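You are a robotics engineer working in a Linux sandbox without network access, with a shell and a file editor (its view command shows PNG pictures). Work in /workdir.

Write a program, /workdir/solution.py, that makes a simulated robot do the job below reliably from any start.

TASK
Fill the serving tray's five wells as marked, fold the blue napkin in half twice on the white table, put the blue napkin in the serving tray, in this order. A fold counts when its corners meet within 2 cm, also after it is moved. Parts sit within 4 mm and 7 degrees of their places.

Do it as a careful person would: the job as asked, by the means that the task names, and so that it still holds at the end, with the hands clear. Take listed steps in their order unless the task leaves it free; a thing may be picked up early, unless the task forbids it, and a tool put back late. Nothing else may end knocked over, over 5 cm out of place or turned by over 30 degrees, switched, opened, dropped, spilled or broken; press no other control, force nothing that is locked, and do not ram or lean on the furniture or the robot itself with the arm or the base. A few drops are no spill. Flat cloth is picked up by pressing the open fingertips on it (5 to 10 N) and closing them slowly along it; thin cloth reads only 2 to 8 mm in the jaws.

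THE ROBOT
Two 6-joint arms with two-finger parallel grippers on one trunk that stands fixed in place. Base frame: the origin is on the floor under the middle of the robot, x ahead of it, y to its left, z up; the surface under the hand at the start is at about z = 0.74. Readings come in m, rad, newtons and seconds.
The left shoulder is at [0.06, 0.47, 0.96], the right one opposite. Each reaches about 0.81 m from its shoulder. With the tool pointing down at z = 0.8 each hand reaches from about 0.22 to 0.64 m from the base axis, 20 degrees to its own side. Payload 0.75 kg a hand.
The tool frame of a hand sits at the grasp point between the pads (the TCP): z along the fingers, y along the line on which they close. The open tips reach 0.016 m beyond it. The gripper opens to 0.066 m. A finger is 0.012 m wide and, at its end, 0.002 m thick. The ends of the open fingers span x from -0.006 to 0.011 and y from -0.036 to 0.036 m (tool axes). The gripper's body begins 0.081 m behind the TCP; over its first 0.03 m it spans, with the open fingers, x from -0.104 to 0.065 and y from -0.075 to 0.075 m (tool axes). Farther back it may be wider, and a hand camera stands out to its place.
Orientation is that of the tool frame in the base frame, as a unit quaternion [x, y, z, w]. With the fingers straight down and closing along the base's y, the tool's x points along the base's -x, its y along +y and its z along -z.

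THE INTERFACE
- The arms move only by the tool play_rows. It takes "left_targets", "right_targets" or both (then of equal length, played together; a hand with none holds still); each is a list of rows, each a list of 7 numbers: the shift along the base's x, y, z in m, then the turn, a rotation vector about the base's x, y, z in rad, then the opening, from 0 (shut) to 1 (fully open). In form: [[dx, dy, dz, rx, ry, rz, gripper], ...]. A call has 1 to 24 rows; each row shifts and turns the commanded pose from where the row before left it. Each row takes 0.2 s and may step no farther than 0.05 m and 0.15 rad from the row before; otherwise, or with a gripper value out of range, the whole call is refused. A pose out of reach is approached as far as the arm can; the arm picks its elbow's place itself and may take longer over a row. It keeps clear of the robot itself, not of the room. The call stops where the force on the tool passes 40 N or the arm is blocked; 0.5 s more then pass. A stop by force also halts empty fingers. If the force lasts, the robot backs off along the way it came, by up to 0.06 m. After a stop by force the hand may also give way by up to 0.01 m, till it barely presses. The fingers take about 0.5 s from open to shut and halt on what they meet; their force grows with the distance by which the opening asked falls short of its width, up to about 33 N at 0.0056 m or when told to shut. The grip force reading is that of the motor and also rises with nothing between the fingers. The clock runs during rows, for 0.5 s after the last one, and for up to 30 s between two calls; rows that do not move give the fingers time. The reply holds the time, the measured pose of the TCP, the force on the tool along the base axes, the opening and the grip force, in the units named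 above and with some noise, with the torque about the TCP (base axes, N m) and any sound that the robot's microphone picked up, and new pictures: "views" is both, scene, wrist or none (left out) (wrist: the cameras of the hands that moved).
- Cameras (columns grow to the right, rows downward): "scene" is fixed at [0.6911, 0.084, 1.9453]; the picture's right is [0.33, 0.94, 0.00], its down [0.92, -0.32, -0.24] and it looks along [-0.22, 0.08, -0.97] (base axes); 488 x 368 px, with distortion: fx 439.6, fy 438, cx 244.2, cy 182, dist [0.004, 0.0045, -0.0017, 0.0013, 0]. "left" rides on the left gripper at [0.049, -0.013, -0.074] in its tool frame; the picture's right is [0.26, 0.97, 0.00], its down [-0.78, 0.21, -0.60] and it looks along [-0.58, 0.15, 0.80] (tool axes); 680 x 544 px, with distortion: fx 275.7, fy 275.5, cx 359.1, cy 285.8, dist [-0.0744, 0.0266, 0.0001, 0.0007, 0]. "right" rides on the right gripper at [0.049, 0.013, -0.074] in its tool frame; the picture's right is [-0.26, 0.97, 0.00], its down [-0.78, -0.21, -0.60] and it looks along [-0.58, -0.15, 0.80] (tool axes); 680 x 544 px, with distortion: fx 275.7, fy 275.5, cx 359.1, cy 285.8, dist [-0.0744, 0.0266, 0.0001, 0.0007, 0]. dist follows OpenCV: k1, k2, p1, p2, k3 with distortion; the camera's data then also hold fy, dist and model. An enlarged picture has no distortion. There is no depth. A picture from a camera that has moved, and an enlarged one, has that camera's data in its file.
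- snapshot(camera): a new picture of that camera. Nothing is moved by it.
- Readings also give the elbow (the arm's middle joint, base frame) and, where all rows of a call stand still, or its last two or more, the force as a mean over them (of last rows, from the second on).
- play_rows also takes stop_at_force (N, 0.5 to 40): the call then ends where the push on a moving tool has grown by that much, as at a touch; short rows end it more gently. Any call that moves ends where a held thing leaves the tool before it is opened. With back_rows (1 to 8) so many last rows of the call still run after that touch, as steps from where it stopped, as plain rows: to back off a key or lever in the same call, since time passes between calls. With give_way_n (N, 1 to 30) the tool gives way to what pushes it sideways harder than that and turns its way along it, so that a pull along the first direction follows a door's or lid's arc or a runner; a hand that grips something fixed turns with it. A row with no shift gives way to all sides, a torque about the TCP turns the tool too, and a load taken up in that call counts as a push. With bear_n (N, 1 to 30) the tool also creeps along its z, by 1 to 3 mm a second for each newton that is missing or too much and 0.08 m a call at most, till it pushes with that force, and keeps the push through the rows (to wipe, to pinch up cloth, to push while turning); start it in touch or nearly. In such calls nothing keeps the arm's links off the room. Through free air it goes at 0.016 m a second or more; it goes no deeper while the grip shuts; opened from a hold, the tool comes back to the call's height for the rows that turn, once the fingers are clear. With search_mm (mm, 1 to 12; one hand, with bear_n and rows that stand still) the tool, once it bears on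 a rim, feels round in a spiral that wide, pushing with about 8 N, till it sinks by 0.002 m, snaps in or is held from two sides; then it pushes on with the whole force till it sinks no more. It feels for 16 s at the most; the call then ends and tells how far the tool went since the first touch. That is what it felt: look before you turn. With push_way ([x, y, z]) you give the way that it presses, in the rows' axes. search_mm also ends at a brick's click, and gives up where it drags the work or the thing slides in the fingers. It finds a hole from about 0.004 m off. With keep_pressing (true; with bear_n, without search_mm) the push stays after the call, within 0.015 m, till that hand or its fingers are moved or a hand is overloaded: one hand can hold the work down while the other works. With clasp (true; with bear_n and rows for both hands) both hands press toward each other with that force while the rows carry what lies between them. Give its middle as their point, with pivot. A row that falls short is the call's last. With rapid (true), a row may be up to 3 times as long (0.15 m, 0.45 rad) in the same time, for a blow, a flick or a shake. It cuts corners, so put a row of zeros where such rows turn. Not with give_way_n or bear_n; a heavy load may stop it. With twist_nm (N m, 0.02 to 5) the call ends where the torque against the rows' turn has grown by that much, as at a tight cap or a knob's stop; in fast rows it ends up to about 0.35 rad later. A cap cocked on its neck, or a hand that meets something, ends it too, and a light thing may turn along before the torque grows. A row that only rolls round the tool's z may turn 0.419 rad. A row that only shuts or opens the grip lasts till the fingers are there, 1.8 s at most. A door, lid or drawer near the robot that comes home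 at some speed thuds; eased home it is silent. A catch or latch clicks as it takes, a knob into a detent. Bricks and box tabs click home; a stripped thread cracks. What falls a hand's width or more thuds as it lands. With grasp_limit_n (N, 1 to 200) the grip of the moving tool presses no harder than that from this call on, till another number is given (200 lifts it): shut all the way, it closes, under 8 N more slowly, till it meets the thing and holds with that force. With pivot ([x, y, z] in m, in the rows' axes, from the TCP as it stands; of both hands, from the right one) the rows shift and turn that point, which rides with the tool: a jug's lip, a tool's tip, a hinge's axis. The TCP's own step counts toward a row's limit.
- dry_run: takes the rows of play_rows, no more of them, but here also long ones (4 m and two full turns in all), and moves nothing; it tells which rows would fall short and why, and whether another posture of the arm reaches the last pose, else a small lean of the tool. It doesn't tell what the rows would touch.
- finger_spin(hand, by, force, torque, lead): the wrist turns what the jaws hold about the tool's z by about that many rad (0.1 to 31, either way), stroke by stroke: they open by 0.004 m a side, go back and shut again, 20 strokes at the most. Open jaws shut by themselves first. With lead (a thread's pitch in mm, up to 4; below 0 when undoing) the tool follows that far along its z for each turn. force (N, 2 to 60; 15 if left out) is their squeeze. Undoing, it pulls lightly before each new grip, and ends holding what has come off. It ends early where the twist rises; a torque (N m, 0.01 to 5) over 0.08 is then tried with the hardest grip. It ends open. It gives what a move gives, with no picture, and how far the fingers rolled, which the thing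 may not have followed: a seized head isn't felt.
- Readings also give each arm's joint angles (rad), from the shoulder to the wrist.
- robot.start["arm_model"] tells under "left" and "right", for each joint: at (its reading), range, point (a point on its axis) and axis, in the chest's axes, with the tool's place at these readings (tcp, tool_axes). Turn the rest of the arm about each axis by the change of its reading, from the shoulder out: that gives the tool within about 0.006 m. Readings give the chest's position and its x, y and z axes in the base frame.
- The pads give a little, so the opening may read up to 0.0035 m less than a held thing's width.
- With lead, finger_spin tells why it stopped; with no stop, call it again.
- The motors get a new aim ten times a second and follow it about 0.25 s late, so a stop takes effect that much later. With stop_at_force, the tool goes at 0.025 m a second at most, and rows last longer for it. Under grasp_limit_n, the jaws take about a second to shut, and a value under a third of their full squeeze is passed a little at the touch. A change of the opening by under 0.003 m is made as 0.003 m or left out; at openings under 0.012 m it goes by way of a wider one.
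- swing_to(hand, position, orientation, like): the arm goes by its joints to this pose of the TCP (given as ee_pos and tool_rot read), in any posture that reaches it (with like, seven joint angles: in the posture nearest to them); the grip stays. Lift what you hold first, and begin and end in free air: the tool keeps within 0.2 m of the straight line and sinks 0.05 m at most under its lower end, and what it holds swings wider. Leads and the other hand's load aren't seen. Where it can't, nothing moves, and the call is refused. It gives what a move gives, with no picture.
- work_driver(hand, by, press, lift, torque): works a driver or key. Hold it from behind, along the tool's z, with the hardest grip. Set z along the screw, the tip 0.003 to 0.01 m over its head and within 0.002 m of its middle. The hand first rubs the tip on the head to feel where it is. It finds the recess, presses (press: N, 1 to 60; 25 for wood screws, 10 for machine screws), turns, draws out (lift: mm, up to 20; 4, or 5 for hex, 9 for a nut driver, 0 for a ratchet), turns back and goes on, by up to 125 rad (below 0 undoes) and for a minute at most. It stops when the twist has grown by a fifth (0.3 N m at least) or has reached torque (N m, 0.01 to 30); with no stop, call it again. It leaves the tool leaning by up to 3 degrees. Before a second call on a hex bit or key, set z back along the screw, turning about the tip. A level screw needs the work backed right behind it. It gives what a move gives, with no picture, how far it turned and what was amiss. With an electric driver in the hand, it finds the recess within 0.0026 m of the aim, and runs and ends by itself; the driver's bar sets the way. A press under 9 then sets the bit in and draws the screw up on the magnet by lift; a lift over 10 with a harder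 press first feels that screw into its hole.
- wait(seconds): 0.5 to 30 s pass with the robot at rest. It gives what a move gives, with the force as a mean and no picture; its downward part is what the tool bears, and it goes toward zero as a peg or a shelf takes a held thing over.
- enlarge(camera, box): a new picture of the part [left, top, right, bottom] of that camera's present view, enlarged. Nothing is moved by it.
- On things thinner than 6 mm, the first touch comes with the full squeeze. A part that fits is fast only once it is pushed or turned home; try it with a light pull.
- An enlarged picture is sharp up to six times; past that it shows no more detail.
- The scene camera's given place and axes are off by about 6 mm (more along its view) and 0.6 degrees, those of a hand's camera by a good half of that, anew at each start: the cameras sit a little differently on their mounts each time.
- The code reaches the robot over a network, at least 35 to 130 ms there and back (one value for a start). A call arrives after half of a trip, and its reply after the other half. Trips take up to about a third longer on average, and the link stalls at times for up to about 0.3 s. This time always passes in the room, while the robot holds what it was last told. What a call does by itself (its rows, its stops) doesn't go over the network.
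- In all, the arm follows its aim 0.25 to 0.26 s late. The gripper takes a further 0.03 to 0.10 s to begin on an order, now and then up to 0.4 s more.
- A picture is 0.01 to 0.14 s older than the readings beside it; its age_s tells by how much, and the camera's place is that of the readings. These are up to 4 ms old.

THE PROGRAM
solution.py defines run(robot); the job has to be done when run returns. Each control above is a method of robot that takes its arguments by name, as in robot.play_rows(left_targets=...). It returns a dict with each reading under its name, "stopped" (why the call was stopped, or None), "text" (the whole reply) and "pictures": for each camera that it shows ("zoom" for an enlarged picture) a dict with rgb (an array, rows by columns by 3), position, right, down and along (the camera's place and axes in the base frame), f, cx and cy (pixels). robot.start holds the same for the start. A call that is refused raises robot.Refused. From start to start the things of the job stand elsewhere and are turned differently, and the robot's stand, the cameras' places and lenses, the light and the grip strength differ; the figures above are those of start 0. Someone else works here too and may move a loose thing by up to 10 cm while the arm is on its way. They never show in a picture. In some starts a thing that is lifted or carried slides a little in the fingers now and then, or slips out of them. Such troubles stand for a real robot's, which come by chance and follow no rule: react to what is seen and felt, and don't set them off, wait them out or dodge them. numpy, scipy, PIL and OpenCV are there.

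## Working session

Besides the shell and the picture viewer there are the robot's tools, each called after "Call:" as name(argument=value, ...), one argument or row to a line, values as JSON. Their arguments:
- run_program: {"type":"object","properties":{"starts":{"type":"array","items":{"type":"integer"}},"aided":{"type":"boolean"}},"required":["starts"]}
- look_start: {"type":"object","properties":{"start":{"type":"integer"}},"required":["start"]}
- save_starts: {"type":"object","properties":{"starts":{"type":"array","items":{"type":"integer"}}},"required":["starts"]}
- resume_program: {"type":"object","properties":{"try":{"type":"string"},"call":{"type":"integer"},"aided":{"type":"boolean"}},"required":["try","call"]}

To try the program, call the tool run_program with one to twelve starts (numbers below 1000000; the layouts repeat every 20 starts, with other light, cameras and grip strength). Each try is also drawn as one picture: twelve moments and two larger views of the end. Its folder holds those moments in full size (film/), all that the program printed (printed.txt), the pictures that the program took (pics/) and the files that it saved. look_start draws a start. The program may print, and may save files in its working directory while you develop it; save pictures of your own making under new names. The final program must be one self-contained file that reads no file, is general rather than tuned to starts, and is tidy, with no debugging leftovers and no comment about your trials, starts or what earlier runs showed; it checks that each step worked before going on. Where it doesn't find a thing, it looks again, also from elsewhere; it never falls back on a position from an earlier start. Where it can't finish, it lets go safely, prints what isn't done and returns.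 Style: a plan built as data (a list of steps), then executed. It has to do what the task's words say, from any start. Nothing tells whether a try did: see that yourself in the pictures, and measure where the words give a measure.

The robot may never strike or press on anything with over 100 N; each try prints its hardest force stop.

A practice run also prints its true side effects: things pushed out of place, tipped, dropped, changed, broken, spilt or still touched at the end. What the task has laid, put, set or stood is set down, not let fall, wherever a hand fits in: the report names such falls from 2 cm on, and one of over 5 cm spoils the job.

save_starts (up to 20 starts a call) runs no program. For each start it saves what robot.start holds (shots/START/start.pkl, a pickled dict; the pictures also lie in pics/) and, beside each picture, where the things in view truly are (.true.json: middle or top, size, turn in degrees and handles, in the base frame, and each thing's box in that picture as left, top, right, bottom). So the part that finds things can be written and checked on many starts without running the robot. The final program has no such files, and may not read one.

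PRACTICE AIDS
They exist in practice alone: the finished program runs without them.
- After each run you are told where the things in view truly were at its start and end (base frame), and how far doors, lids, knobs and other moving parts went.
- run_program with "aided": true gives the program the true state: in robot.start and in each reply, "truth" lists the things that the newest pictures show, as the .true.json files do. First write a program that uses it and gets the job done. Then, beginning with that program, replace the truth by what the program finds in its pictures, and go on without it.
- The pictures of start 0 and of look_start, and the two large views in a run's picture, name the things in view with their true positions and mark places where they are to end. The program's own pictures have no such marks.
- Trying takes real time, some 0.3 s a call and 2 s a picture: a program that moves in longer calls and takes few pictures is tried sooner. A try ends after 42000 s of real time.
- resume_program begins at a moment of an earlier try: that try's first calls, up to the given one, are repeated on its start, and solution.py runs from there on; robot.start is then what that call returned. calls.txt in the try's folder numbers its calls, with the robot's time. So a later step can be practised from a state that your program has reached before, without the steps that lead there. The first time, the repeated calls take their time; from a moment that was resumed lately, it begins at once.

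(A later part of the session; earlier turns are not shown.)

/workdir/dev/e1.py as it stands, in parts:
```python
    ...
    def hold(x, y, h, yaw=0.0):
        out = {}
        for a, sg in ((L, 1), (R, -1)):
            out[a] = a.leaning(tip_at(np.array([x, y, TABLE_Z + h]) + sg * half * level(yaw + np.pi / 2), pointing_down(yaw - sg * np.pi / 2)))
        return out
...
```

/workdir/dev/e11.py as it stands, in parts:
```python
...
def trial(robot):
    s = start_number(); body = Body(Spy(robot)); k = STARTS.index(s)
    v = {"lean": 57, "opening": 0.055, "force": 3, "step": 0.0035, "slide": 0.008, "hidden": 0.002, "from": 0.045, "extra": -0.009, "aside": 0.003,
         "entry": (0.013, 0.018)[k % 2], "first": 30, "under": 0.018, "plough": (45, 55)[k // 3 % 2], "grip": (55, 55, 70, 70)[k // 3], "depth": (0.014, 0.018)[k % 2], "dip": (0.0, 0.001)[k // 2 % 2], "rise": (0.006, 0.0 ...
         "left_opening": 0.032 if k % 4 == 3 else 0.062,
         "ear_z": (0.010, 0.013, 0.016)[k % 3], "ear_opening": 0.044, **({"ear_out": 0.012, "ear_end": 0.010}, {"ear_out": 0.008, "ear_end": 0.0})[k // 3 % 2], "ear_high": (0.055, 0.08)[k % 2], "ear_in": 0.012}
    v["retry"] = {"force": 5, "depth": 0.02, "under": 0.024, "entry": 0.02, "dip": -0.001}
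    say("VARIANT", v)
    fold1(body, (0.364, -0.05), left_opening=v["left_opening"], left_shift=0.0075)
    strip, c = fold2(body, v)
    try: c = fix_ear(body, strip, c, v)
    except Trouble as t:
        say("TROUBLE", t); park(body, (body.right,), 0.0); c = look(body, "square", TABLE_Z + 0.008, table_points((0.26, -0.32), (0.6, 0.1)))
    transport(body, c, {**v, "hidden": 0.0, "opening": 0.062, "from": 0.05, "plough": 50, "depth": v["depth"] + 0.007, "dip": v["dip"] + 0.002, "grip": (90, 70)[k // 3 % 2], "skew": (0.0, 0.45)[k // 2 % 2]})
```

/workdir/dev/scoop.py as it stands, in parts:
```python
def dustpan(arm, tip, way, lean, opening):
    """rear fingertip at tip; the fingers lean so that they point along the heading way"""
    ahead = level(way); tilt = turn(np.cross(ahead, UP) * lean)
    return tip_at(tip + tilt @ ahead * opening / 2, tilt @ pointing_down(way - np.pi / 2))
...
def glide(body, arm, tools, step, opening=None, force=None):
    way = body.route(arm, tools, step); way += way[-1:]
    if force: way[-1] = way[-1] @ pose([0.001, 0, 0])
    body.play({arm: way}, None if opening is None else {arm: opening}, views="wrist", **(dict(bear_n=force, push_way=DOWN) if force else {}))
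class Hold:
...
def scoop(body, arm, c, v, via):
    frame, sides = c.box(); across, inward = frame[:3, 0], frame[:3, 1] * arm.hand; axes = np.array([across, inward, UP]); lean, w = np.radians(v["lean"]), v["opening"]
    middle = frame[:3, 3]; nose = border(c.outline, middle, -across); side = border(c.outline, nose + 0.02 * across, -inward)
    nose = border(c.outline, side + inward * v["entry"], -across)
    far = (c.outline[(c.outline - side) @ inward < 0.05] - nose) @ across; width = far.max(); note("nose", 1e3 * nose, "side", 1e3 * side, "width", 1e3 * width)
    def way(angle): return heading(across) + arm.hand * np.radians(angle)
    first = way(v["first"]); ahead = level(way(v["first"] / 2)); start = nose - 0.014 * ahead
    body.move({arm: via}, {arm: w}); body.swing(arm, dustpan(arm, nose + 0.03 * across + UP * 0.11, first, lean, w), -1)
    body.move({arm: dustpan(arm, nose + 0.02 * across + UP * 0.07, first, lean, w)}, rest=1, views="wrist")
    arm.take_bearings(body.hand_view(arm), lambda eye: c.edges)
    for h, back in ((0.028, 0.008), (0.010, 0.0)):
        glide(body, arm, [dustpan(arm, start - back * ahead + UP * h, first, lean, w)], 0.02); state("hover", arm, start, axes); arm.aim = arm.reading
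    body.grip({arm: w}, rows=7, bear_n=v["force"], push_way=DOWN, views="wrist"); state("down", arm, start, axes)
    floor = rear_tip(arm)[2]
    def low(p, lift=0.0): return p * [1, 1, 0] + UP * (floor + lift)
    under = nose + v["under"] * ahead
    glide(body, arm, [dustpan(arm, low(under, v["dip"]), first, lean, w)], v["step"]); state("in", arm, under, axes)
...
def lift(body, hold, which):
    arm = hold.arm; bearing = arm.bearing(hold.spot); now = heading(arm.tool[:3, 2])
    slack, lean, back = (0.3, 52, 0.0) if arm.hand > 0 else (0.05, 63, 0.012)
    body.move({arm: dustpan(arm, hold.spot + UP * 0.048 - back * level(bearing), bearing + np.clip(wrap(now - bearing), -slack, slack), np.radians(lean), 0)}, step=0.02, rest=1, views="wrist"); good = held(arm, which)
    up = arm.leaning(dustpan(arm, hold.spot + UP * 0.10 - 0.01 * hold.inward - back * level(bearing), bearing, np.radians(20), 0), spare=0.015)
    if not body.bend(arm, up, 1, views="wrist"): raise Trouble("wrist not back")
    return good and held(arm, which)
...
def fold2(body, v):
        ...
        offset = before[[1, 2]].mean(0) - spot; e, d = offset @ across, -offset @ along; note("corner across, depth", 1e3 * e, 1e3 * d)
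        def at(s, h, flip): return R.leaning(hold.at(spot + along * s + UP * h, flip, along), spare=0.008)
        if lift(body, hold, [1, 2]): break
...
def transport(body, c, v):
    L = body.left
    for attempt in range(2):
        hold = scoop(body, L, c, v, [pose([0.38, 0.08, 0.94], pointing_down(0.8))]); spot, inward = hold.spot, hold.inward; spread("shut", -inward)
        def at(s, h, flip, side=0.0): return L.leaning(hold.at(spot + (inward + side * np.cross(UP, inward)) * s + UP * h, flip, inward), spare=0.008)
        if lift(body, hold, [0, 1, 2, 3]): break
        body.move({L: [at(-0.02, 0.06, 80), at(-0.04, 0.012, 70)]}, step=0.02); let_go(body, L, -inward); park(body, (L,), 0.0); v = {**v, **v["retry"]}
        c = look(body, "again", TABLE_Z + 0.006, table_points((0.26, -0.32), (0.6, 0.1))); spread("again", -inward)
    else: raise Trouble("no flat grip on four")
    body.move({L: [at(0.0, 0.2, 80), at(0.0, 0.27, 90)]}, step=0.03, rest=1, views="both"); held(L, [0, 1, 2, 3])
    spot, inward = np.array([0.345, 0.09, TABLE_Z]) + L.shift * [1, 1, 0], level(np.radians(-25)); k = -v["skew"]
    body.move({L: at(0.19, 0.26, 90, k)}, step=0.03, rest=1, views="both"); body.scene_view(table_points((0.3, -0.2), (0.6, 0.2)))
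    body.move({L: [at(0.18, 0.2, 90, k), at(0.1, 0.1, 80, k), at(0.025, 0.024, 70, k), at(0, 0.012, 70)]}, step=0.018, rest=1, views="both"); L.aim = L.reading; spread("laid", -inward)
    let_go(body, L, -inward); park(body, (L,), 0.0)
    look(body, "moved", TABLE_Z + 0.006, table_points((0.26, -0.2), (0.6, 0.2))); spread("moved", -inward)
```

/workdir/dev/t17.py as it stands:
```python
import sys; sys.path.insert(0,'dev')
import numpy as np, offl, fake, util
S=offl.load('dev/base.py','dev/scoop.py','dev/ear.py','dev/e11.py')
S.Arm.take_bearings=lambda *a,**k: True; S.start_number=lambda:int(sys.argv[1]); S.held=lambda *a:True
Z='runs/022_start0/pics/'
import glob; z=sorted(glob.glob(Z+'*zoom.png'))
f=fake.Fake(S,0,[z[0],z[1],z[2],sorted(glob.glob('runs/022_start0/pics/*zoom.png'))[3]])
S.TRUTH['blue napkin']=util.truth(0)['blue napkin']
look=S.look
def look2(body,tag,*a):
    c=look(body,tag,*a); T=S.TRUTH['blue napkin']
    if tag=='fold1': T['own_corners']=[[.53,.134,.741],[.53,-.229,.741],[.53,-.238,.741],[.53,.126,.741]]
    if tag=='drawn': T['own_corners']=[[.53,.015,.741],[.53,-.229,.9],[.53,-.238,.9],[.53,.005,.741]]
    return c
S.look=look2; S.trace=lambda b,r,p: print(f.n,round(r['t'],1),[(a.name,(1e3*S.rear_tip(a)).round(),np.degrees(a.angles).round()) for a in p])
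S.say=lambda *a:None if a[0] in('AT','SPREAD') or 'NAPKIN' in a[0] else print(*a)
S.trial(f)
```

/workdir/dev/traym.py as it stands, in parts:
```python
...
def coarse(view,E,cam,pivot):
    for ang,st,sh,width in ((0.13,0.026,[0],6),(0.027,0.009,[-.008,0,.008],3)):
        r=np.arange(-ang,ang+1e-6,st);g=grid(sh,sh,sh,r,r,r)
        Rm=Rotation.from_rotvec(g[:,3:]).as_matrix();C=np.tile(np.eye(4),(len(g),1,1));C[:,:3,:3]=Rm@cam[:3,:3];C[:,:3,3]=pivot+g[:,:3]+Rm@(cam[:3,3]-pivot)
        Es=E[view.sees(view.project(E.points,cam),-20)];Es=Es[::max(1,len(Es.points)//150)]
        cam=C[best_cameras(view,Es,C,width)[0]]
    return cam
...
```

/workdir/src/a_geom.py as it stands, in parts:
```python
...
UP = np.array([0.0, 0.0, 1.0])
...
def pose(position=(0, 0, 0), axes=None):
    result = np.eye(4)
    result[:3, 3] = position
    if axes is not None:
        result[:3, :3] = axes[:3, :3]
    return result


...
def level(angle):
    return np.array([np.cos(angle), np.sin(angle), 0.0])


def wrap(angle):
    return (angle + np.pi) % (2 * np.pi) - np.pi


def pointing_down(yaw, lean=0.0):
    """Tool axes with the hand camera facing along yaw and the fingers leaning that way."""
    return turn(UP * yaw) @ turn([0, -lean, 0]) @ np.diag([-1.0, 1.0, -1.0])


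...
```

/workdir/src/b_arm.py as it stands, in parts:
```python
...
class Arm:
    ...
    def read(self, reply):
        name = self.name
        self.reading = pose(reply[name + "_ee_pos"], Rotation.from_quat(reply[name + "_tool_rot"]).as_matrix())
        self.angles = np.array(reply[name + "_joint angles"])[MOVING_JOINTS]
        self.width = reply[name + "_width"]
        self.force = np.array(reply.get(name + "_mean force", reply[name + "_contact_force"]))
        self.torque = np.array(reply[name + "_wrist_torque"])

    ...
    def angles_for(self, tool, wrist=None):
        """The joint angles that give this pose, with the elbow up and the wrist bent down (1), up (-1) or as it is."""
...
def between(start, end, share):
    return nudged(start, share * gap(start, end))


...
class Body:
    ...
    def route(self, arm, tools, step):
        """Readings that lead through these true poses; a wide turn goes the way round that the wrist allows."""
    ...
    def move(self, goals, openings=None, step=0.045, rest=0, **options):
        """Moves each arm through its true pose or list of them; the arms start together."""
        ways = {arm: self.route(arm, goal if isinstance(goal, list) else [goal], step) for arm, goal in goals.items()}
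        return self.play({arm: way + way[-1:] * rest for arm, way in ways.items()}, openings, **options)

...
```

```bash
cd /workdir && python3 - <<'E'
s=open('dev/scoop.py').read()
s=s.replace('''    way = body.route(arm, tools, step); way += way[-1:]
''','''    coarse = [arm.aim] + body.route(arm, tools, step); angles = np.array([arm.angles_for(t) for t in coarse]); way = []
    for a, b, change in zip(coarse, coarse[1:], abs(np.diff(angles, axis=0)).max(1)):
        count = int(min(5, change // 0.22 + 1)); way += [between(a, b, (i + 1) / count) for i in range(count)]
    way += way[-1:]
''')
open('dev/scoop.py','w').write(s)
s=open('dev/e11.py').read()
s=s.replace('"plough": 50,','"plough": (60, 65)[k // 6],')
open('dev/e11.py','w').write(s)
E
for s in 0 19; do python3 dev/t17.py $s | cut -c1-170 | sed -n '/^48 /,/^62 /p'; done; cat dev/build.sh; dev/build.sh dev/base.py dev/scoop.py dev/ear.py dev/e11.py
```

```text
48 91.4 [('left', array([400.,  56., 924.]), array([51., 32., 67.,  0., 81., 96.]))]
49 93.4 [('left', array([404., -45., 850.]), array([  66.,   39.,   84.,  102.,  -34., -169.]))]
50 94.3 [('left', array([394., -46., 810.]), array([  68.,   43.,   85.,   94.,  -34., -159.]))]
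51 95.6 [('left', array([352., -43., 768.]), array([  72.,   46.,   90.,   87.,  -37., -146.]))]
52 96.5 [('left', array([360., -44., 750.]), array([  71.,   49.,   88.,   85.,  -37., -144.]))]
53 98.4 [('left', array([360., -44., 741.]), array([  71.,   50.,   87.,   83.,  -37., -143.]))]
54 101.1 [('left', array([392., -50., 743.]), array([  68.,   52.,   82.,   85.,  -34., -148.]))]
55 104.2 [('left', array([420., -53., 749.]), array([ 56.,  49.,  88.,  -0., -14., -90.]))]
56 107.3 [('left', array([508., -40., 749.]), array([ 47.,  56.,  73., -56.,  -9., -39.]))]
    grip 85
57 109.4 [('left', array([508., -40., 749.]), array([  40.,   61.,   61., -103.,  -34.,  -10.]))]
58 111.3 [('left', array([508., -40., 750.]), array([  40.,   61.,   59., -123.,  -34.,    7.]))]
59 113.0 [('left', array([500., -30., 787.]), array([ 48.,  51.,  86.,  -9., -20., -83.]))]
WARN call 60 {('left', 'singular'): np.float64(0.082)}
60 114.9 [('left', array([499., -20., 840.]), array([ 48.,  52.,  51.,   0.,  52., -90.]))]
    bend [ 47.9  50.5  86.3  -9.2 -20.  -83. ] [ 48.4  51.7  50.8   0.   51.7 -90.3] [ 48.4  51.7  50.8   0.   51.7 -90.3] 6
61 117.2 [('left', array([ 508.,  -39., 1010.]), array([  51.,   40.,   47.,   -7.,   53., -122.]))]
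62 119.5 [('left', array([516.,  10., 999.]), array([ 47.,  39.,  47.,  -7.,  61., -65.]))]
48 91.6 [('left', array([400.,  56., 924.]), array([51., 32., 67.,  0., 81., 96.]))]
49 93.6 [('left', array([402., -50., 850.]), array([  67.,   40.,   83.,  103.,  -34., -170.]))]
50 94.5 [('left', array([392., -51., 810.]), array([  68.,   44.,   84.,   95.,  -34., -160.]))]
51 95.8 [('left', array([350., -48., 768.]), array([  73.,   47.,   88.,   88.,  -38., -148.]))]
52 96.7 [('left', array([358., -49., 750.]), array([  72.,   50.,   87.,   86.,  -37., -146.]))]
53 98.6 [('left', array([358., -49., 741.]), array([  72.,   51.,   86.,   85.,  -37., -144.]))]
54 101.3 [('left', array([390., -55., 744.]), array([  68.,   53.,   81.,   87.,  -35., -149.]))]
55 104.8 [('left', array([417., -56., 753.]), array([ 54.,  49.,  87., -23., -14., -72.]))]
56 107.9 [('left', array([509., -44., 753.]), array([ 46.,  56.,  71., -77., -13., -22.]))]
    grip 70
57 108.8 [('left', array([509., -44., 753.]), array([ 44.,  57.,  69., -87., -18., -16.]))]
58 110.7 [('left', array([508., -44., 754.]), array([  44.,   57.,   67., -124.,  -19.,   20.]))]
WARN call 59 {('left', 'jump'): np.float64(0.277)}
59 112.0 [('left', array([500., -34., 787.]), array([ 48.,  51.,  85.,  -9., -20., -83.]))]
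WARN call 60 {('left', 'singular'): np.float64(0.085)}
60 113.9 [('left', array([499., -24., 840.]), array([ 49.,  52.,  51.,   0.,  50., -90.]))]
    bend [ 48.1  51.   85.3  -9.5 -19.5 -82.7] [ 48.6  51.6  51.4   0.   50.1 -90.3] [ 48.6  51.6  51.4   0.   50.1 -90.3] 6
61 116.2 [('left', array([ 508.,  -43., 1010.]), array([  55.,   41.,   47.,  -26.,   53., -108.]))]
62 118.7 [('left', array([480., -68., 999.]), array([ 59.,  42.,  47., -29.,  52., -37.]))]
#!/bin/bash
cd /workdir; cat src/[a-y]_*.py src/z_dev.py "$@" > solution.py; python3 -m py_compile solution.py
```

```bash
cd /workdir && python3 - <<'E'
s=open('dev/scoop.py').read()
s=s.replace('''UP * 0.11, first, lean, w), -1)''','''UP * 0.11, way(v["first"] + 14 * (arm.hand < 0)), lean, w), -1)''')
s=s.replace('''nose + 0.02 * across + UP * 0.07, first, lean, w)''','''nose + 0.02 * across + UP * 0.07, way(v["first"] + 8 * (arm.hand < 0)), lean, w)''')
s=s.replace("pose([0.38, 0.08, 0.94], pointing_down(0.8))","pose([0.38, 0.08, 0.94], pointing_down(-2.4))")
s=s.replace('''    body.move({arm: dustpan(arm, hold.spot + UP * 0.048 - back * level(bearing), bearing + np.clip(wrap(now - bearing), -slack, slack), np.radians(lean), 0)}, step=0.02, rest=1, views="wrist"); good''','''    glide(body, arm, [dustpan(arm, hold.spot + UP * 0.048 - back * level(bearing), bearing + np.clip(wrap(now - bearing), -slack, slack), np.radians(lean), 0)], 0.02); good''')
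open('dev/scoop.py','w').write(s)
E
for s in 0 19; do python3 dev/t17.py $s | cut -c1-170 | grep -E "WARN|^(48|49|50|59) "; done; dev/build.sh dev/base.py dev/scoop.py dev/ear.py dev/e11.py
```

```text
WARN call 20 {('right', 'plate'): np.float64(0.003)}
WARN call 21 {('right', 'plate'): np.float64(0.003)}
WARN call 27 {('right', 'singular'): np.float64(0.131)}
48 92.6 [('left', array([362., 105., 924.]), array([ 51.,  32.,  67.,  -0.,  81., -87.]))]
49 94.6 [('left', array([404., -45., 850.]), array([  62.,   35.,   91.,   87.,  -19., -164.]))]
50 95.5 [('left', array([394., -46., 810.]), array([  65.,   41.,   90.,   84.,  -26., -154.]))]
59 115.6 [('left', array([500., -30., 787.]), array([ 48.,  51.,  86.,  -9., -20., -83.]))]
WARN call 60 {('left', 'singular'): np.float64(0.082)}
WARN call 20 {('right', 'plate'): np.float64(0.003)}
WARN call 21 {('right', 'plate'): np.float64(0.003)}
WARN call 27 {('right', 'singular'): np.float64(0.127)}
WARN call 33 {('right', 'span'): np.float64(0.013), ('right', 'joints'): np.float64(0.073)}
WARN call 34 {('right', 'span'): np.float64(0.003)}
48 93.4 [('left', array([362., 105., 924.]), array([ 51.,  32.,  67.,  -0.,  81., -87.]))]
49 95.4 [('left', array([402., -50., 850.]), array([  63.,   36.,   89.,   89.,  -19., -166.]))]
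50 96.3 [('left', array([392., -51., 810.]), array([  66.,   41.,   88.,   85.,  -26., -156.]))]
59 115.2 [('left', array([500., -34., 787.]), array([ 48.,  51.,  85.,  -9., -20., -83.]))]
WARN call 60 {('left', 'singular'): np.float64(0.085)}
```

```bash
cd /workdir && sed -i 's/fold1(body, (0.364, -0.05)/fold1(body, (0.364, -0.06)/' dev/e11.py && sed -i 's/return R.leaning(hold.at(spot + along \* s + UP \* h, flip, along), spare=0.008)/return R.leaning(hold.at(spot + along * s + UP * h, flip, along), spare=0.018)/' dev/scoop.py && python3 dev/t17.py 19 | grep WARN; dev/build.sh dev/base.py dev/scoop.py dev/ear.py dev/e11.py
```

```text
WARN call 20 {('right', 'plate'): np.float64(0.003)}
WARN call 21 {('right', 'plate'): np.float64(0.003)}
WARN call 27 {('right', 'singular'): np.float64(0.127)}
WARN call 33 {('right', 'span'): np.float64(0.002)}
WARN call 60 {('left', 'singular'): np.float64(0.085)}
```

Call:
run_program(
  starts=[0,1,2,3,4,5,8,9,10,11,15,19],
  aided=true,
)

```text
start 0: the program ran to its end; ended at 108 s after 51 calls; force stops 0; side effects: tt napkin is still touched; picture: runs/023_start0/film.png
truly, at the start (base frame, m): serving tray middle [0.568, 0.34, 0.756], turned 86.0 degrees; juice glass middle [0.585, 0.424, 0.786], turned 86.0 degrees; green dip pot middle [0.676, 0.372, 0.769], turned 86.0 degrees; yellow butter pot middle [0.668, 0.272, 0.767], turned 86.0 degrees; white salt shaker middle [0.571, 0.245, 0.773], turned 86.0 degrees; black pepper shaker middle [0.578, 0.329, 0.773], turned 86.0 degrees; blue napkin middle [0.445, -0.02, 0.74], its own corners [[0.261, 0.169, 0.741], [0.259, -0.194, 0.741], [0.62, -0.203, 0.741], [0.622, 0.161, 0.741]], 100% lying open; white table top [0.52, 0.13, 0.74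], turned -90.0 degrees; serving tray top [0.61, 0.337, 0.746], turned 86.0 degrees
truly, at the end (base frame, m): serving tray middle [0.568, 0.34, 0.756], turned 86.0 degrees; juice glass middle [0.585, 0.424, 0.786], turned 86.0 degrees; green dip pot middle [0.676, 0.372, 0.769], turned 86.0 degrees; yellow butter pot middle [0.668, 0.272, 0.767], turned 86.0 degrees; white salt shaker middle [0.571, 0.245, 0.773], turned 86.0 degrees; black pepper shaker middle [0.578, 0.329, 0.773], turned 86.0 degrees; blue napkin middle [0.496, -0.168, 0.75], its own corners [[0.548, 0.03, 0.741], [0.573, -0.312, 0.771], [0.581, -0.294, 0.786], [0.537, 0.021, 0.742]], 43% lying open; white table top [0.52, 0.13, 0.74], turned -90.0 degrees; serving tray top [0.61, 0.337, 0.746], turned 86.0 degrees; white dripper middle [0.355, -0.453, 0.76], turned 0.0 degrees; sauce caddy middle [0.474, -0.536, 0.758], turned -90.0 degrees; white dripper middle [0.355, -0.501, 0.76], turned 0.0 degrees; red screw cap middle [0.28, -0.428, 0.757], turned 0.0 degrees; dripper stand middle [0.355, -0.525, 0.748], turned -90.0 degrees; white dripper middle [0.355, -0.549, 0.76], turned 0.0 degrees; yellow screw cap middle [0.28, -0.493, 0.757], turned 0.0 degrees

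start 1: the program ran to its end; ended at 156 s after 72 calls; force stops 0; side effects: none; picture: runs/023_start1/film.png
truly, at the start (base frame, m): serving tray middle [0.503, 0.396, 0.756], turned -98.0 degrees; juice glass middle [0.481, 0.313, 0.786], turned -98.0 degrees; green dip pot middle [0.393, 0.371, 0.769], turned -98.0 degrees; yellow butter pot middle [0.407, 0.47, 0.767], turned -98.0 degrees; white salt shaker middle [0.506, 0.492, 0.773], turned -98.0 degrees; black pepper shaker middle [0.494, 0.407, 0.773], turned -98.0 degrees; blue napkin middle [0.485, -0.081, 0.74], its own corners [[0.329, 0.131, 0.741], [0.28, -0.227, 0.741], [0.633, -0.286, 0.741], [0.685, 0.074, 0.741]], 100% lying open; white table top [0.52, 0.13, 0.74], turned -90.0 degrees; serving tray top [0.462, 0.402, 0.746], turned -98.0 degrees
truly, at the end (base frame, m): serving tray middle [0.503, 0.396, 0.756], turned -98.0 degrees; juice glass middle [0.481, 0.313, 0.786], turned -98.0 degrees; green dip pot middle [0.393, 0.371, 0.769], turned -98.0 degrees; yellow butter pot middle [0.407, 0.47, 0.767], turned -98.0 degrees; white salt shaker middle [0.506, 0.492, 0.773], turned -98.0 degrees; black pepper shaker middle [0.494, 0.407, 0.773], turned -98.0 degrees; blue napkin middle [0.384, 0.058, 0.75], its own corners [[0.303, 0.144, 0.741], [0.345, 0.157, 0.741], [0.323, 0.161, 0.741], [0.315, 0.143, 0.742]], 21% lying open; white table top [0.52, 0.13, 0.74], turned -90.0 degrees; serving tray top [0.462, 0.402, 0.746], turned -98.0 degrees; yellow screw cap middle [0.28, -0.493, 0.757], turned 0.0 degrees; red screw cap middle [0.28, -0.428, 0.757], turned 0.0 degrees; blue screw cap middle [0.28, -0.558, 0.757], turned 0.0 degrees; white dripper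 middle [0.355, -0.501, 0.76], turned 0.0 degrees; white dripper middle [0.355, -0.453, 0.76], turned 0.0 degrees; white dripper middle [0.355, -0.549, 0.76], turned 0.0 degrees; dripper stand middle [0.355, -0.525, 0.748], turned -90.0 degrees

start 2: the program ran to its end; ended at 163 s after 82 calls; force stops 0; side effects: none; picture: runs/023_start2/film.png
truly, at the start (base frame, m): serving tray middle [0.565, 0.343, 0.756], turned -88.0 degrees; juice glass middle [0.557, 0.258, 0.786], turned -88.0 degrees; green dip pot middle [0.461, 0.3, 0.769], turned -88.0 degrees; yellow butter pot middle [0.458, 0.4, 0.767], turned -88.0 degrees; white salt shaker middle [0.552, 0.438, 0.773], turned -88.0 degrees; black pepper shaker middle [0.554, 0.353, 0.773], turned -88.0 degrees; blue napkin middle [0.442, -0.074, 0.74], its own corners [[0.27, 0.125, 0.741], [0.247, -0.237, 0.741], [0.606, -0.266, 0.741], [0.628, 0.096, 0.741]], 100% lying open; white table top [0.52, 0.13, 0.74], turned -90.0 degrees; serving tray top [0.523, 0.342, 0.746], turned -88.0 degrees
truly, at the end (base frame, m): serving tray middle [0.565, 0.343, 0.756], turned -88.0 degrees; juice glass middle [0.557, 0.258, 0.786], turned -88.0 degrees; green dip pot middle [0.461, 0.3, 0.769], turned -88.0 degrees; yellow butter pot middle [0.458, 0.4, 0.767], turned -88.0 degrees; white salt shaker middle [0.552, 0.438, 0.773], turned -88.0 degrees; black pepper shaker middle [0.554, 0.353, 0.773], turned -88.0 degrees; blue napkin middle [0.535, -0.115, 0.744], its own corners [[0.558, 0.007, 0.741], [0.572, -0.004, 0.743], [0.554, 0.008, 0.743], [0.557, -0.001, 0.742]], 27% lying open; white table top [0.52, 0.13, 0.74], turned -90.0 degrees; serving tray top [0.523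, 0.342, 0.746], turned -88.0 degrees; yellow screw cap middle [0.28, -0.493, 0.757], turned 0.0 degrees; red screw cap middle [0.28, -0.428, 0.757], turned 0.0 degrees; blue screw cap middle [0.28, -0.558, 0.757], turned 0.0 degrees; white dripper middle [0.355, -0.501, 0.76], turned 0.0 degrees; white dripper middle [0.355, -0.453, 0.76], turned 0.0 degrees; white dripper middle [0.355, -0.549, 0.76], turned 0.0 degrees; dripper stand middle [0.355, -0.525, 0.748], turned -90.0 degrees

start 3: the program ran to its end; ended at 104 s after 50 calls; force stops 0; side effects: none; picture: runs/023_start3/film.png
truly, at the start (base frame, m): serving tray middle [0.558, 0.372, 0.756], turned -77.0 degrees; juice glass middle [0.567, 0.287, 0.786], turned -77.0 degrees; green dip pot middle [0.464, 0.31, 0.769], turned -77.0 degrees; yellow butter pot middle [0.442, 0.408, 0.767], turned -77.0 degrees; white salt shaker middle [0.527, 0.463, 0.773], turned -77.0 degrees; black pepper shaker middle [0.546, 0.38, 0.773], turned -77.0 degrees; blue napkin middle [0.495, -0.02, 0.74], its own corners [[0.311, 0.169, 0.741], [0.309, -0.194, 0.741], [0.67, -0.203, 0.741], [0.672, 0.161, 0.741]], 100% lying open; white table top [0.57, 0.13, 0.74], turned -90.0 degrees; serving tray top [0.517, 0.363, 0.746], turned -77.0 degrees
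truly, at the end (base frame, m): serving tray middle [0.558, 0.372, 0.756], turned -77.0 degrees; juice glass middle [0.567, 0.287, 0.786], turned -77.0 degrees; green dip pot middle [0.464, 0.31, 0.769], turned -77.0 degrees; yellow butter pot middle [0.442, 0.408, 0.767], turned -77.0 degrees; white salt shaker middle [0.527, 0.463, 0.773], turned -77.0 degrees; black pepper shaker middle [0.546, 0.38, 0.773], turned -77.0 degrees; blue napkin middle [0.486, -0.093, 0.744], its own corners [[0.461, 0.123, 0.741], [0.657, -0.182, 0.741], [0.593, -0.253, 0.741], [0.501, 0.079, 0.741]], 53% lying open; white table top [0.57, 0.13, 0.74], turned -90.0 degrees; serving tray top [0.517, 0.363, 0.746], turned -77.0 degrees; white dripper middle [0.405, -0.453, 0.76], turned 0.0 degrees; red screw cap middle [0.33, -0.428, 0.757], turned 0.0 degrees; white dripper middle [0.405, -0.501, 0.76], turned 0.0 degrees; yellow screw cap middle [0.33, -0.493, 0.757], turned 0.0 degrees; dripper stand middle [0.405, -0.525, 0.748], turned -90.0 degrees; sauce caddy middle [0.525, -0.535, 0.758], turned -90.0 degrees; white dripper middle [0.405, -0.549, 0.76], turned 0.0 degrees

start 4: the program ran to its end; ended at 73 s after 35 calls; force stops 0; side effects: none; picture: runs/023_start4/film.png
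truly, at the start (base frame, m): serving tray middle [0.465, 0.354, 0.756], turned -94.0 degrees; juice glass middle [0.45, 0.27, 0.786], turned -94.0 degrees; green dip pot middle [0.358, 0.321, 0.769], turned -94.0 degrees; yellow butter pot middle [0.364, 0.421, 0.767], turned -94.0 degrees; white salt shaker middle [0.461, 0.45, 0.773], turned -94.0 degrees; black pepper shaker middle [0.456, 0.365, 0.773], turned -94.0 degrees; blue napkin middle [0.477, -0.009, 0.74], its own corners [[0.269, 0.152, 0.741], [0.318, -0.206, 0.741], [0.675, -0.165, 0.741], [0.626, 0.194, 0.741]], 100% lying open; white table top [0.57, 0.13, 0.74], turned -90.0 degrees; serving tray top [0.424, 0.357, 0.746], turned -94.0 degrees
truly, at the end (base frame, m): serving tray middle [0.465, 0.354, 0.756], turned -94.0 degrees; juice glass middle [0.45, 0.27, 0.786], turned -94.0 degrees; green dip pot middle [0.358, 0.321, 0.769], turned -94.0 degrees; yellow butter pot middle [0.364, 0.421, 0.767], turned -94.0 degrees; white salt shaker middle [0.461, 0.45, 0.773], turned -94.0 degrees; black pepper shaker middle [0.456, 0.365, 0.773], turned -94.0 degrees; blue napkin middle [0.491, -0.12, 0.741], its own corners [[0.52, 0.085, 0.741], [0.629, -0.261, 0.741], [0.626, -0.26, 0.742], [0.492, 0.075, 0.742]], 52% lying open; white table top [0.57, 0.13, 0.74], turned -90.0 degrees; serving tray top [0.424, 0.357, 0.746], turned -94.0 degrees; white dripper middle [0.405, -0.453, 0.76], turned 0.0 degrees; red screw cap middle [0.33, -0.428, 0.757], turned 0.0 degrees; white dripper middle [0.405, -0.501, 0.76], turned 0.0 degrees; sauce caddy middle [0.525, -0.535, 0.758], turned -90.0 degrees; dripper stand middle [0.405, -0.525, 0.748], turned -90.0 degrees; yellow screw cap middle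 [0.33, -0.493, 0.757], turned 0.0 degrees; white dripper middle [0.405, -0.549, 0.76], turned 0.0 degrees

start 5: the program ran to its end; ended at 152 s after 71 calls; force stops 1, the hardest at 46 N; side effects: none; picture: runs/023_start5/film.png
truly, at the start (base frame, m): serving tray middle [0.476, 0.392, 0.756], turned 81.0 degrees; juice glass middle [0.499, 0.475, 0.786], turned 81.0 degrees; green dip pot middle [0.586, 0.416, 0.769], turned 81.0 degrees; yellow butter pot middle [0.57, 0.317, 0.767], turned 81.0 degrees; white salt shaker middle [0.471, 0.297, 0.773], turned 81.0 degrees; black pepper shaker middle [0.484, 0.381, 0.773], turned 81.0 degrees; blue napkin middle [0.479, -0.053, 0.74], its own corners [[0.296, 0.136, 0.741], [0.293, -0.227, 0.741], [0.653, -0.236, 0.741], [0.656, 0.127, 0.741]], 100% lying open; white table top [0.57, 0.13, 0.74], turned -90.0 degrees; serving tray top [0.517, 0.386, 0.746], turned 81.0 degrees
truly, at the end (base frame, m): serving tray middle [0.476, 0.392, 0.756], turned 81.0 degrees; juice glass middle [0.499, 0.475, 0.786], turned 81.0 degrees; green dip pot middle [0.586, 0.416, 0.769], turned 81.0 degrees; yellow butter pot middle [0.57, 0.317, 0.767], turned 81.0 degrees; white salt shaker middle [0.471, 0.297, 0.773], turned 81.0 degrees; black pepper shaker middle [0.484, 0.381, 0.773], turned 81.0 degrees; blue napkin middle [0.406, 0.043, 0.751], its own corners [[0.35, 0.141, 0.741], [0.373, 0.141, 0.742], [0.353, 0.142, 0.743], [0.357, 0.137, 0.742]], 19% lying open; white table top [0.57, 0.13, 0.74], turned -90.0 degrees; serving tray top [0.517, 0.386, 0.746], turned 81.0 degrees; yellow screw cap middle [0.33, -0.493, 0.757], turned 0.0 degrees; blue screw cap middle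 [0.33, -0.558, 0.757], turned 0.0 degrees; red screw cap middle [0.33, -0.428, 0.757], turned 0.0 degrees; green screw cap middle [0.33, -0.623, 0.757], turned 0.0 degrees; white dripper middle [0.405, -0.501, 0.76], turned 0.0 degrees; white dripper middle [0.405, -0.549, 0.76], turned 0.0 degrees; white dripper middle [0.405, -0.453, 0.76], turned 0.0 degrees

start 8: the program ran to its end; ended at 196 s after 89 calls; force stops 0; side effects: none; picture: runs/023_start8/film.png
truly, at the start (base frame, m): serving tray middle [0.453, 0.354, 0.756], turned -94.0 degrees; juice glass middle [0.437, 0.27, 0.786], turned -94.0 degrees; green dip pot middle [0.346, 0.321, 0.769], turned -94.0 degrees; yellow butter pot middle [0.352, 0.421, 0.767], turned -94.0 degrees; white salt shaker middle [0.449, 0.45, 0.773], turned -94.0 degrees; black pepper shaker middle [0.444, 0.365, 0.773], turned -94.0 degrees; blue napkin middle [0.424, -0.084, 0.74], its own corners [[0.265, 0.126, 0.741], [0.219, -0.234, 0.741], [0.575, -0.287, 0.741], [0.621, 0.074, 0.741]], 100% lying open; white table top [0.52, 0.08, 0.74], turned -90.0 degrees; serving tray top [0.412, 0.357, 0.746], turned -94.0 degrees
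truly, at the end (base frame, m): serving tray middle [0.453, 0.361, 0.756], turned -93.0 degrees; juice glass middle [0.438, 0.277, 0.786], turned -93.0 degrees; green dip pot middle [0.345, 0.328, 0.769], turned -93.0 degrees; yellow butter pot middle [0.351, 0.427, 0.767], turned -93.0 degrees; white salt shaker middle [0.448, 0.457, 0.773], turned -93.0 degrees; black pepper shaker middle [0.443, 0.372, 0.773], turned -93.0 degrees; blue napkin middle [0.495, 0.008, 0.746], its own corners [[0.569, 0.072, 0.741], [0.538, 0.12, 0.769], [0.518, 0.149, 0.756], [0.565, 0.067, 0.742]], 24% lying open; white table top [0.52, 0.08, 0.74], turned -90.0 degrees; serving tray top [0.411, 0.364, 0.746], turned -93.0 degrees; red screw cap middle [0.28, -0.478, 0.757], turned 0.0 degrees; yellow screw cap middle [0.28, -0.543, 0.757], turned 0.0 degrees; white dripper middle [0.355, -0.503, 0.76], turned 0.0 degrees; blue screw cap middle [0.28, -0.608, 0.757], turned 0.0 degrees; white dripper middle [0.355, -0.551, 0.76], turned 0.0 degrees; white dripper middle [0.355, -0.599, 0.76], turned 0.0 degrees; dripper stand middle [0.355, -0.575, 0.748], turned -90.0 degrees

start 9: the program ran to its end; ended at 111 s after 51 calls; force stops 0; side effects: none; picture: runs/023_start9/film.png
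truly, at the start (base frame, m): serving tray middle [0.446, 0.347, 0.756], turned -91.0 degrees; juice glass middle [0.434, 0.262, 0.786], turned -91.0 degrees; green dip pot middle [0.34, 0.309, 0.769], turned -91.0 degrees; yellow butter pot middle [0.342, 0.409, 0.767], turned -91.0 degrees; white salt shaker middle [0.438, 0.442, 0.773], turned -91.0 degrees; black pepper shaker middle [0.436, 0.357, 0.773], turned -91.0 degrees; blue napkin middle [0.462, -0.107, 0.74], its own corners [[0.293, 0.095, 0.741], [0.264, -0.267, 0.741], [0.623, -0.302, 0.741], [0.651, 0.06, 0.741]], 100% lying open; white table top [0.52, 0.08, 0.74], turned -90.0 degrees; serving tray top [0.405, 0.348, 0.746], turned -91.0 degrees
truly, at the end (base frame, m): serving tray middle [0.446, 0.347, 0.756], turned -91.0 degrees; juice glass middle [0.434, 0.262, 0.786], turned -91.0 degrees; green dip pot middle [0.34, 0.309, 0.769], turned -91.0 degrees; yellow butter pot middle [0.342, 0.409, 0.767], turned -91.0 degrees; white salt shaker middle [0.438, 0.442, 0.773], turned -91.0 degrees; black pepper shaker middle [0.436, 0.357, 0.773], turned -91.0 degrees; blue napkin middle [0.572, -0.096, 0.744], its own corners [[0.497, 0.086, 0.741], [0.734, -0.184, 0.741], [0.735, -0.186, 0.742], [0.508, 0.087, 0.741]], 46% lying open; white table top [0.52, 0.08, 0.74], turned -90.0 degrees; serving tray top [0.405, 0.348, 0.746], turned -91.0 degrees; white dripper middle [0.355, -0.503, 0.76], turned 0.0 degrees; sauce caddy middle [0.475, -0.585, 0.758], turned -90.0 degrees; sauce caddy leaflet middle [0.694, -0.635, 0.873], turned -90.0 degrees; white dripper middle [0.355, -0.551, 0.76], turned 0.0 degrees; red screw cap middle [0.28, -0.478, 0.757], turned 0.0 degrees; dripper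 stand middle [0.355, -0.575, 0.748], turned -90.0 degrees

start 10: the program ran to its end; ended at 110 s after 50 calls; force stops 2, the hardest at 67 N; side effects: none; picture: runs/023_start10/film.png
truly, at the start (base frame, m): serving tray middle [0.608, 0.373, 0.756], turned -12.0 degrees; juice glass middle [0.69, 0.347, 0.786], turned -12.0 degrees; green dip pot middle [0.627, 0.263, 0.769], turned -12.0 degrees; yellow butter pot middle [0.529, 0.283, 0.767], turned -12.0 degrees; white salt shaker middle [0.513, 0.383, 0.773], turned -12.0 degrees; black pepper shaker middle [0.597, 0.366, 0.773], turned -12.0 degrees; blue napkin middle [0.506, -0.069, 0.74], its own corners [[0.336, 0.132, 0.741], [0.309, -0.229, 0.741], [0.667, -0.263, 0.741], [0.695, 0.099, 0.741]], 100% lying open; white table top [0.57, 0.13, 0.74], turned -90.0 degrees; serving tray top [0.6, 0.333, 0.746], turned -12.0 degrees
truly, at the end (base frame, m): serving tray middle [0.608, 0.373, 0.756], turned -12.0 degrees; juice glass middle [0.69, 0.347, 0.786], turned -12.0 degrees; green dip pot middle [0.627, 0.263, 0.769], turned -12.0 degrees; yellow butter pot middle [0.529, 0.283, 0.767], turned -12.0 degrees; white salt shaker middle [0.513, 0.383, 0.773], turned -12.0 degrees; black pepper shaker middle [0.597, 0.366, 0.773], turned -12.0 degrees; blue napkin middle [0.498, -0.152, 0.743], its own corners [[0.509, 0.059, 0.741], [0.639, -0.276, 0.741], [0.55, -0.309, 0.751], [0.532, 0.036, 0.741]], 51% lying open; white table top [0.57, 0.13, 0.74], turned -90.0 degrees; serving tray top [0.6, 0.333, 0.746], turned -12.0 degrees; white dripper middle [0.405, -0.453, 0.76], turned 0.0 degrees; white dripper middle [0.405, -0.501, 0.76], turned 0.0 degrees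; sauce caddy middle [0.523, -0.538, 0.758], turned -89.0 degrees; red screw cap middle [0.33, -0.428, 0.757], turned 0.0 degrees; dripper stand middle [0.405, -0.525, 0.748], turned -90.0 degrees; white dripper middle [0.405, -0.549, 0.76], turned 0.0 degrees; yellow screw cap middle [0.33, -0.493, 0.757], turned 0.0 degrees

start 11: the program ran to its end; ended at 187 s after 85 calls; force stops 0; side effects: none; picture: runs/023_start11/film.png
truly, at the start (base frame, m): serving tray middle [0.527, 0.384, 0.756], turned 85.0 degrees; juice glass middle [0.544, 0.468, 0.786], turned 85.0 degrees; green dip pot middle [0.635, 0.415, 0.769], turned 85.0 degrees; yellow butter pot middle [0.627, 0.316, 0.767], turned 85.0 degrees; white salt shaker middle [0.529, 0.289, 0.773], turned 85.0 degrees; black pepper shaker middle [0.536, 0.373, 0.773], turned 85.0 degrees; blue napkin middle [0.467, -0.003, 0.74], its own corners [[0.259, 0.158, 0.741], [0.308, -0.202, 0.741], [0.665, -0.159, 0.741], [0.616, 0.201, 0.741]], 100% lying open; white table top [0.52, 0.18, 0.74], turned -90.0 degrees; serving tray top [0.569, 0.381, 0.746], turned 85.0 degrees
truly, at the end (base frame, m): serving tray middle [0.527, 0.384, 0.756], turned 85.0 degrees; juice glass middle [0.544, 0.468, 0.786], turned 85.0 degrees; green dip pot middle [0.635, 0.415, 0.769], turned 85.0 degrees; yellow butter pot middle [0.627, 0.316, 0.767], turned 85.0 degrees; white salt shaker middle [0.529, 0.289, 0.773], turned 85.0 degrees; black pepper shaker middle [0.536, 0.373, 0.773], turned 85.0 degrees; blue napkin middle [0.446, -0.002, 0.746], its own corners [[0.521, 0.06, 0.741], [0.492, 0.129, 0.741], [0.464, 0.153, 0.742], [0.523, 0.05, 0.742]], 28% lying open; white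 table top [0.52, 0.18, 0.74], turned -90.0 degrees; serving tray top [0.569, 0.381, 0.746], turned 85.0 degrees; blue screw cap middle [0.28, -0.508, 0.757], turned 0.0 degrees; green screw cap middle [0.28, -0.573, 0.757], turned 0.0 degrees; yellow screw cap middle [0.28, -0.443, 0.757], turned 0.0 degrees; white dripper middle [0.355, -0.499, 0.76], turned 0.0 degrees; white dripper middle [0.355, -0.547, 0.76], turned 0.0 degrees; white dripper middle [0.355, -0.451, 0.76], turned 0.0 degrees; red screw cap middle [0.28, -0.378, 0.757], turned 0.0 degrees

start 15: the program ran to its end; ended at 109 s after 50 calls; force stops 0; side effects: none; picture: runs/023_start15/film.png
truly, at the start (base frame, m): serving tray middle [0.538, 0.354, 0.756], turned 87.0 degrees; juice glass middle [0.553, 0.438, 0.786], turned 87.0 degrees; green dip pot middle [0.645, 0.388, 0.769], turned 87.0 degrees; yellow butter pot middle [0.639, 0.288, 0.767], turned 87.0 degrees; white salt shaker middle [0.543, 0.258, 0.773], turned 87.0 degrees; black pepper shaker middle [0.547, 0.343, 0.773], turned 87.0 degrees; blue napkin middle [0.495, -0.02, 0.74], its own corners [[0.311, 0.169, 0.741], [0.309, -0.194, 0.741], [0.67, -0.203, 0.741], [0.672, 0.161, 0.741]], 100% lying open; white table top [0.57, 0.13, 0.74], turned -90.0 degrees; serving tray top [0.579, 0.351, 0.746], turned 87.0 degrees
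truly, at the end (base frame, m): serving tray middle [0.538, 0.354, 0.756], turned 87.0 degrees; juice glass middle [0.553, 0.438, 0.786], turned 87.0 degrees; green dip pot middle [0.645, 0.388, 0.769], turned 87.0 degrees; yellow butter pot middle [0.639, 0.288, 0.767], turned 87.0 degrees; white salt shaker middle [0.543, 0.258, 0.773], turned 87.0 degrees; black pepper shaker middle [0.547, 0.343, 0.773], turned 87.0 degrees; blue napkin middle [0.532, -0.169, 0.744], its own corners [[0.511, 0.036, 0.741], [0.595, -0.286, 0.74], [0.614, -0.304, 0.741], [0.53, 0.027, 0.741]], 48% lying open; white table top [0.57, 0.13, 0.74], turned -90.0 degrees; serving tray top [0.579, 0.351, 0.746], turned 87.0 degrees; white dripper middle [0.405, -0.453, 0.76], turned 0.0 degrees; sauce caddy middle [0.525, -0.535, 0.758], turned -90.0 degrees; white dripper middle [0.405, -0.501, 0.76], turned 0.0 degrees; red screw cap middle [0.33, -0.428, 0.757], turned 0.0 degrees; dripper stand middle [0.405, -0.525, 0.748], turned -90.0 degrees; white dripper middle [0.405, -0.549, 0.76], turned 0.0 degrees; yellow screw cap middle [0.33, -0.493, 0.757], turned 0.0 degrees

start 19: the program ran to its end; ended at 107 s after 50 calls; force stops 0; side effects: none; picture: runs/023_start19/film.png
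truly, at the start (base frame, m): serving tray middle [0.567, 0.369, 0.756], turned 71.0 degrees; juice glass middle [0.604, 0.446, 0.786], turned 71.0 degrees; green dip pot middle [0.679, 0.372, 0.769], turned 71.0 degrees; yellow butter pot middle [0.646, 0.278, 0.767], turned 71.0 degrees; white salt shaker middle [0.545, 0.276, 0.773], turned 71.0 degrees; black pepper shaker middle [0.573, 0.356, 0.773], turned 71.0 degrees; blue napkin middle [0.527, -0.059, 0.74], its own corners [[0.355, 0.141, 0.741], [0.331, -0.221, 0.741], [0.69, -0.252, 0.741], [0.714, 0.11, 0.741]], 100% lying open; white table top [0.57, 0.13, 0.74], turned -90.0 degrees; serving tray top [0.606, 0.356, 0.746], turned 71.0 degrees
truly, at the end (base frame, m): serving tray middle [0.567, 0.369, 0.756], turned 71.0 degrees; juice glass middle [0.604, 0.446, 0.786], turned 71.0 degrees; green dip pot middle [0.679, 0.372, 0.769], turned 71.0 degrees; yellow butter pot middle [0.646, 0.278, 0.767], turned 71.0 degrees; white salt shaker middle [0.545, 0.276, 0.773], turned 71.0 degrees; black pepper shaker middle [0.573, 0.356, 0.773], turned 71.0 degrees; blue napkin middle [0.542, -0.104, 0.744], its own corners [[0.484, 0.088, 0.741], [0.695, -0.206, 0.741], [0.704, -0.204, 0.741], [0.491, 0.086, 0.741]], 47% lying open; white table top [0.57, 0.13, 0.74], turned -90.0 degrees; serving tray top [0.606, 0.356, 0.746], turned 71.0 degrees; white dripper middle [0.405, -0.453, 0.76], turned 0.0 degrees; sauce caddy middle [0.525, -0.535, 0.758], turned -90.0 degrees; white dripper middle [0.405, -0.501, 0.76], turned 0.0 degrees; red screw cap middle [0.33, -0.428, 0.757], turned 0.0 degrees; dripper stand middle [0.405, -0.525, 0.748], turned -90.0 degrees; white dripper middle [0.405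, -0.549, 0.76], turned 0.0 degrees; yellow screw cap middle [0.33, -0.493, 0.757], turned 0.0 degrees
```

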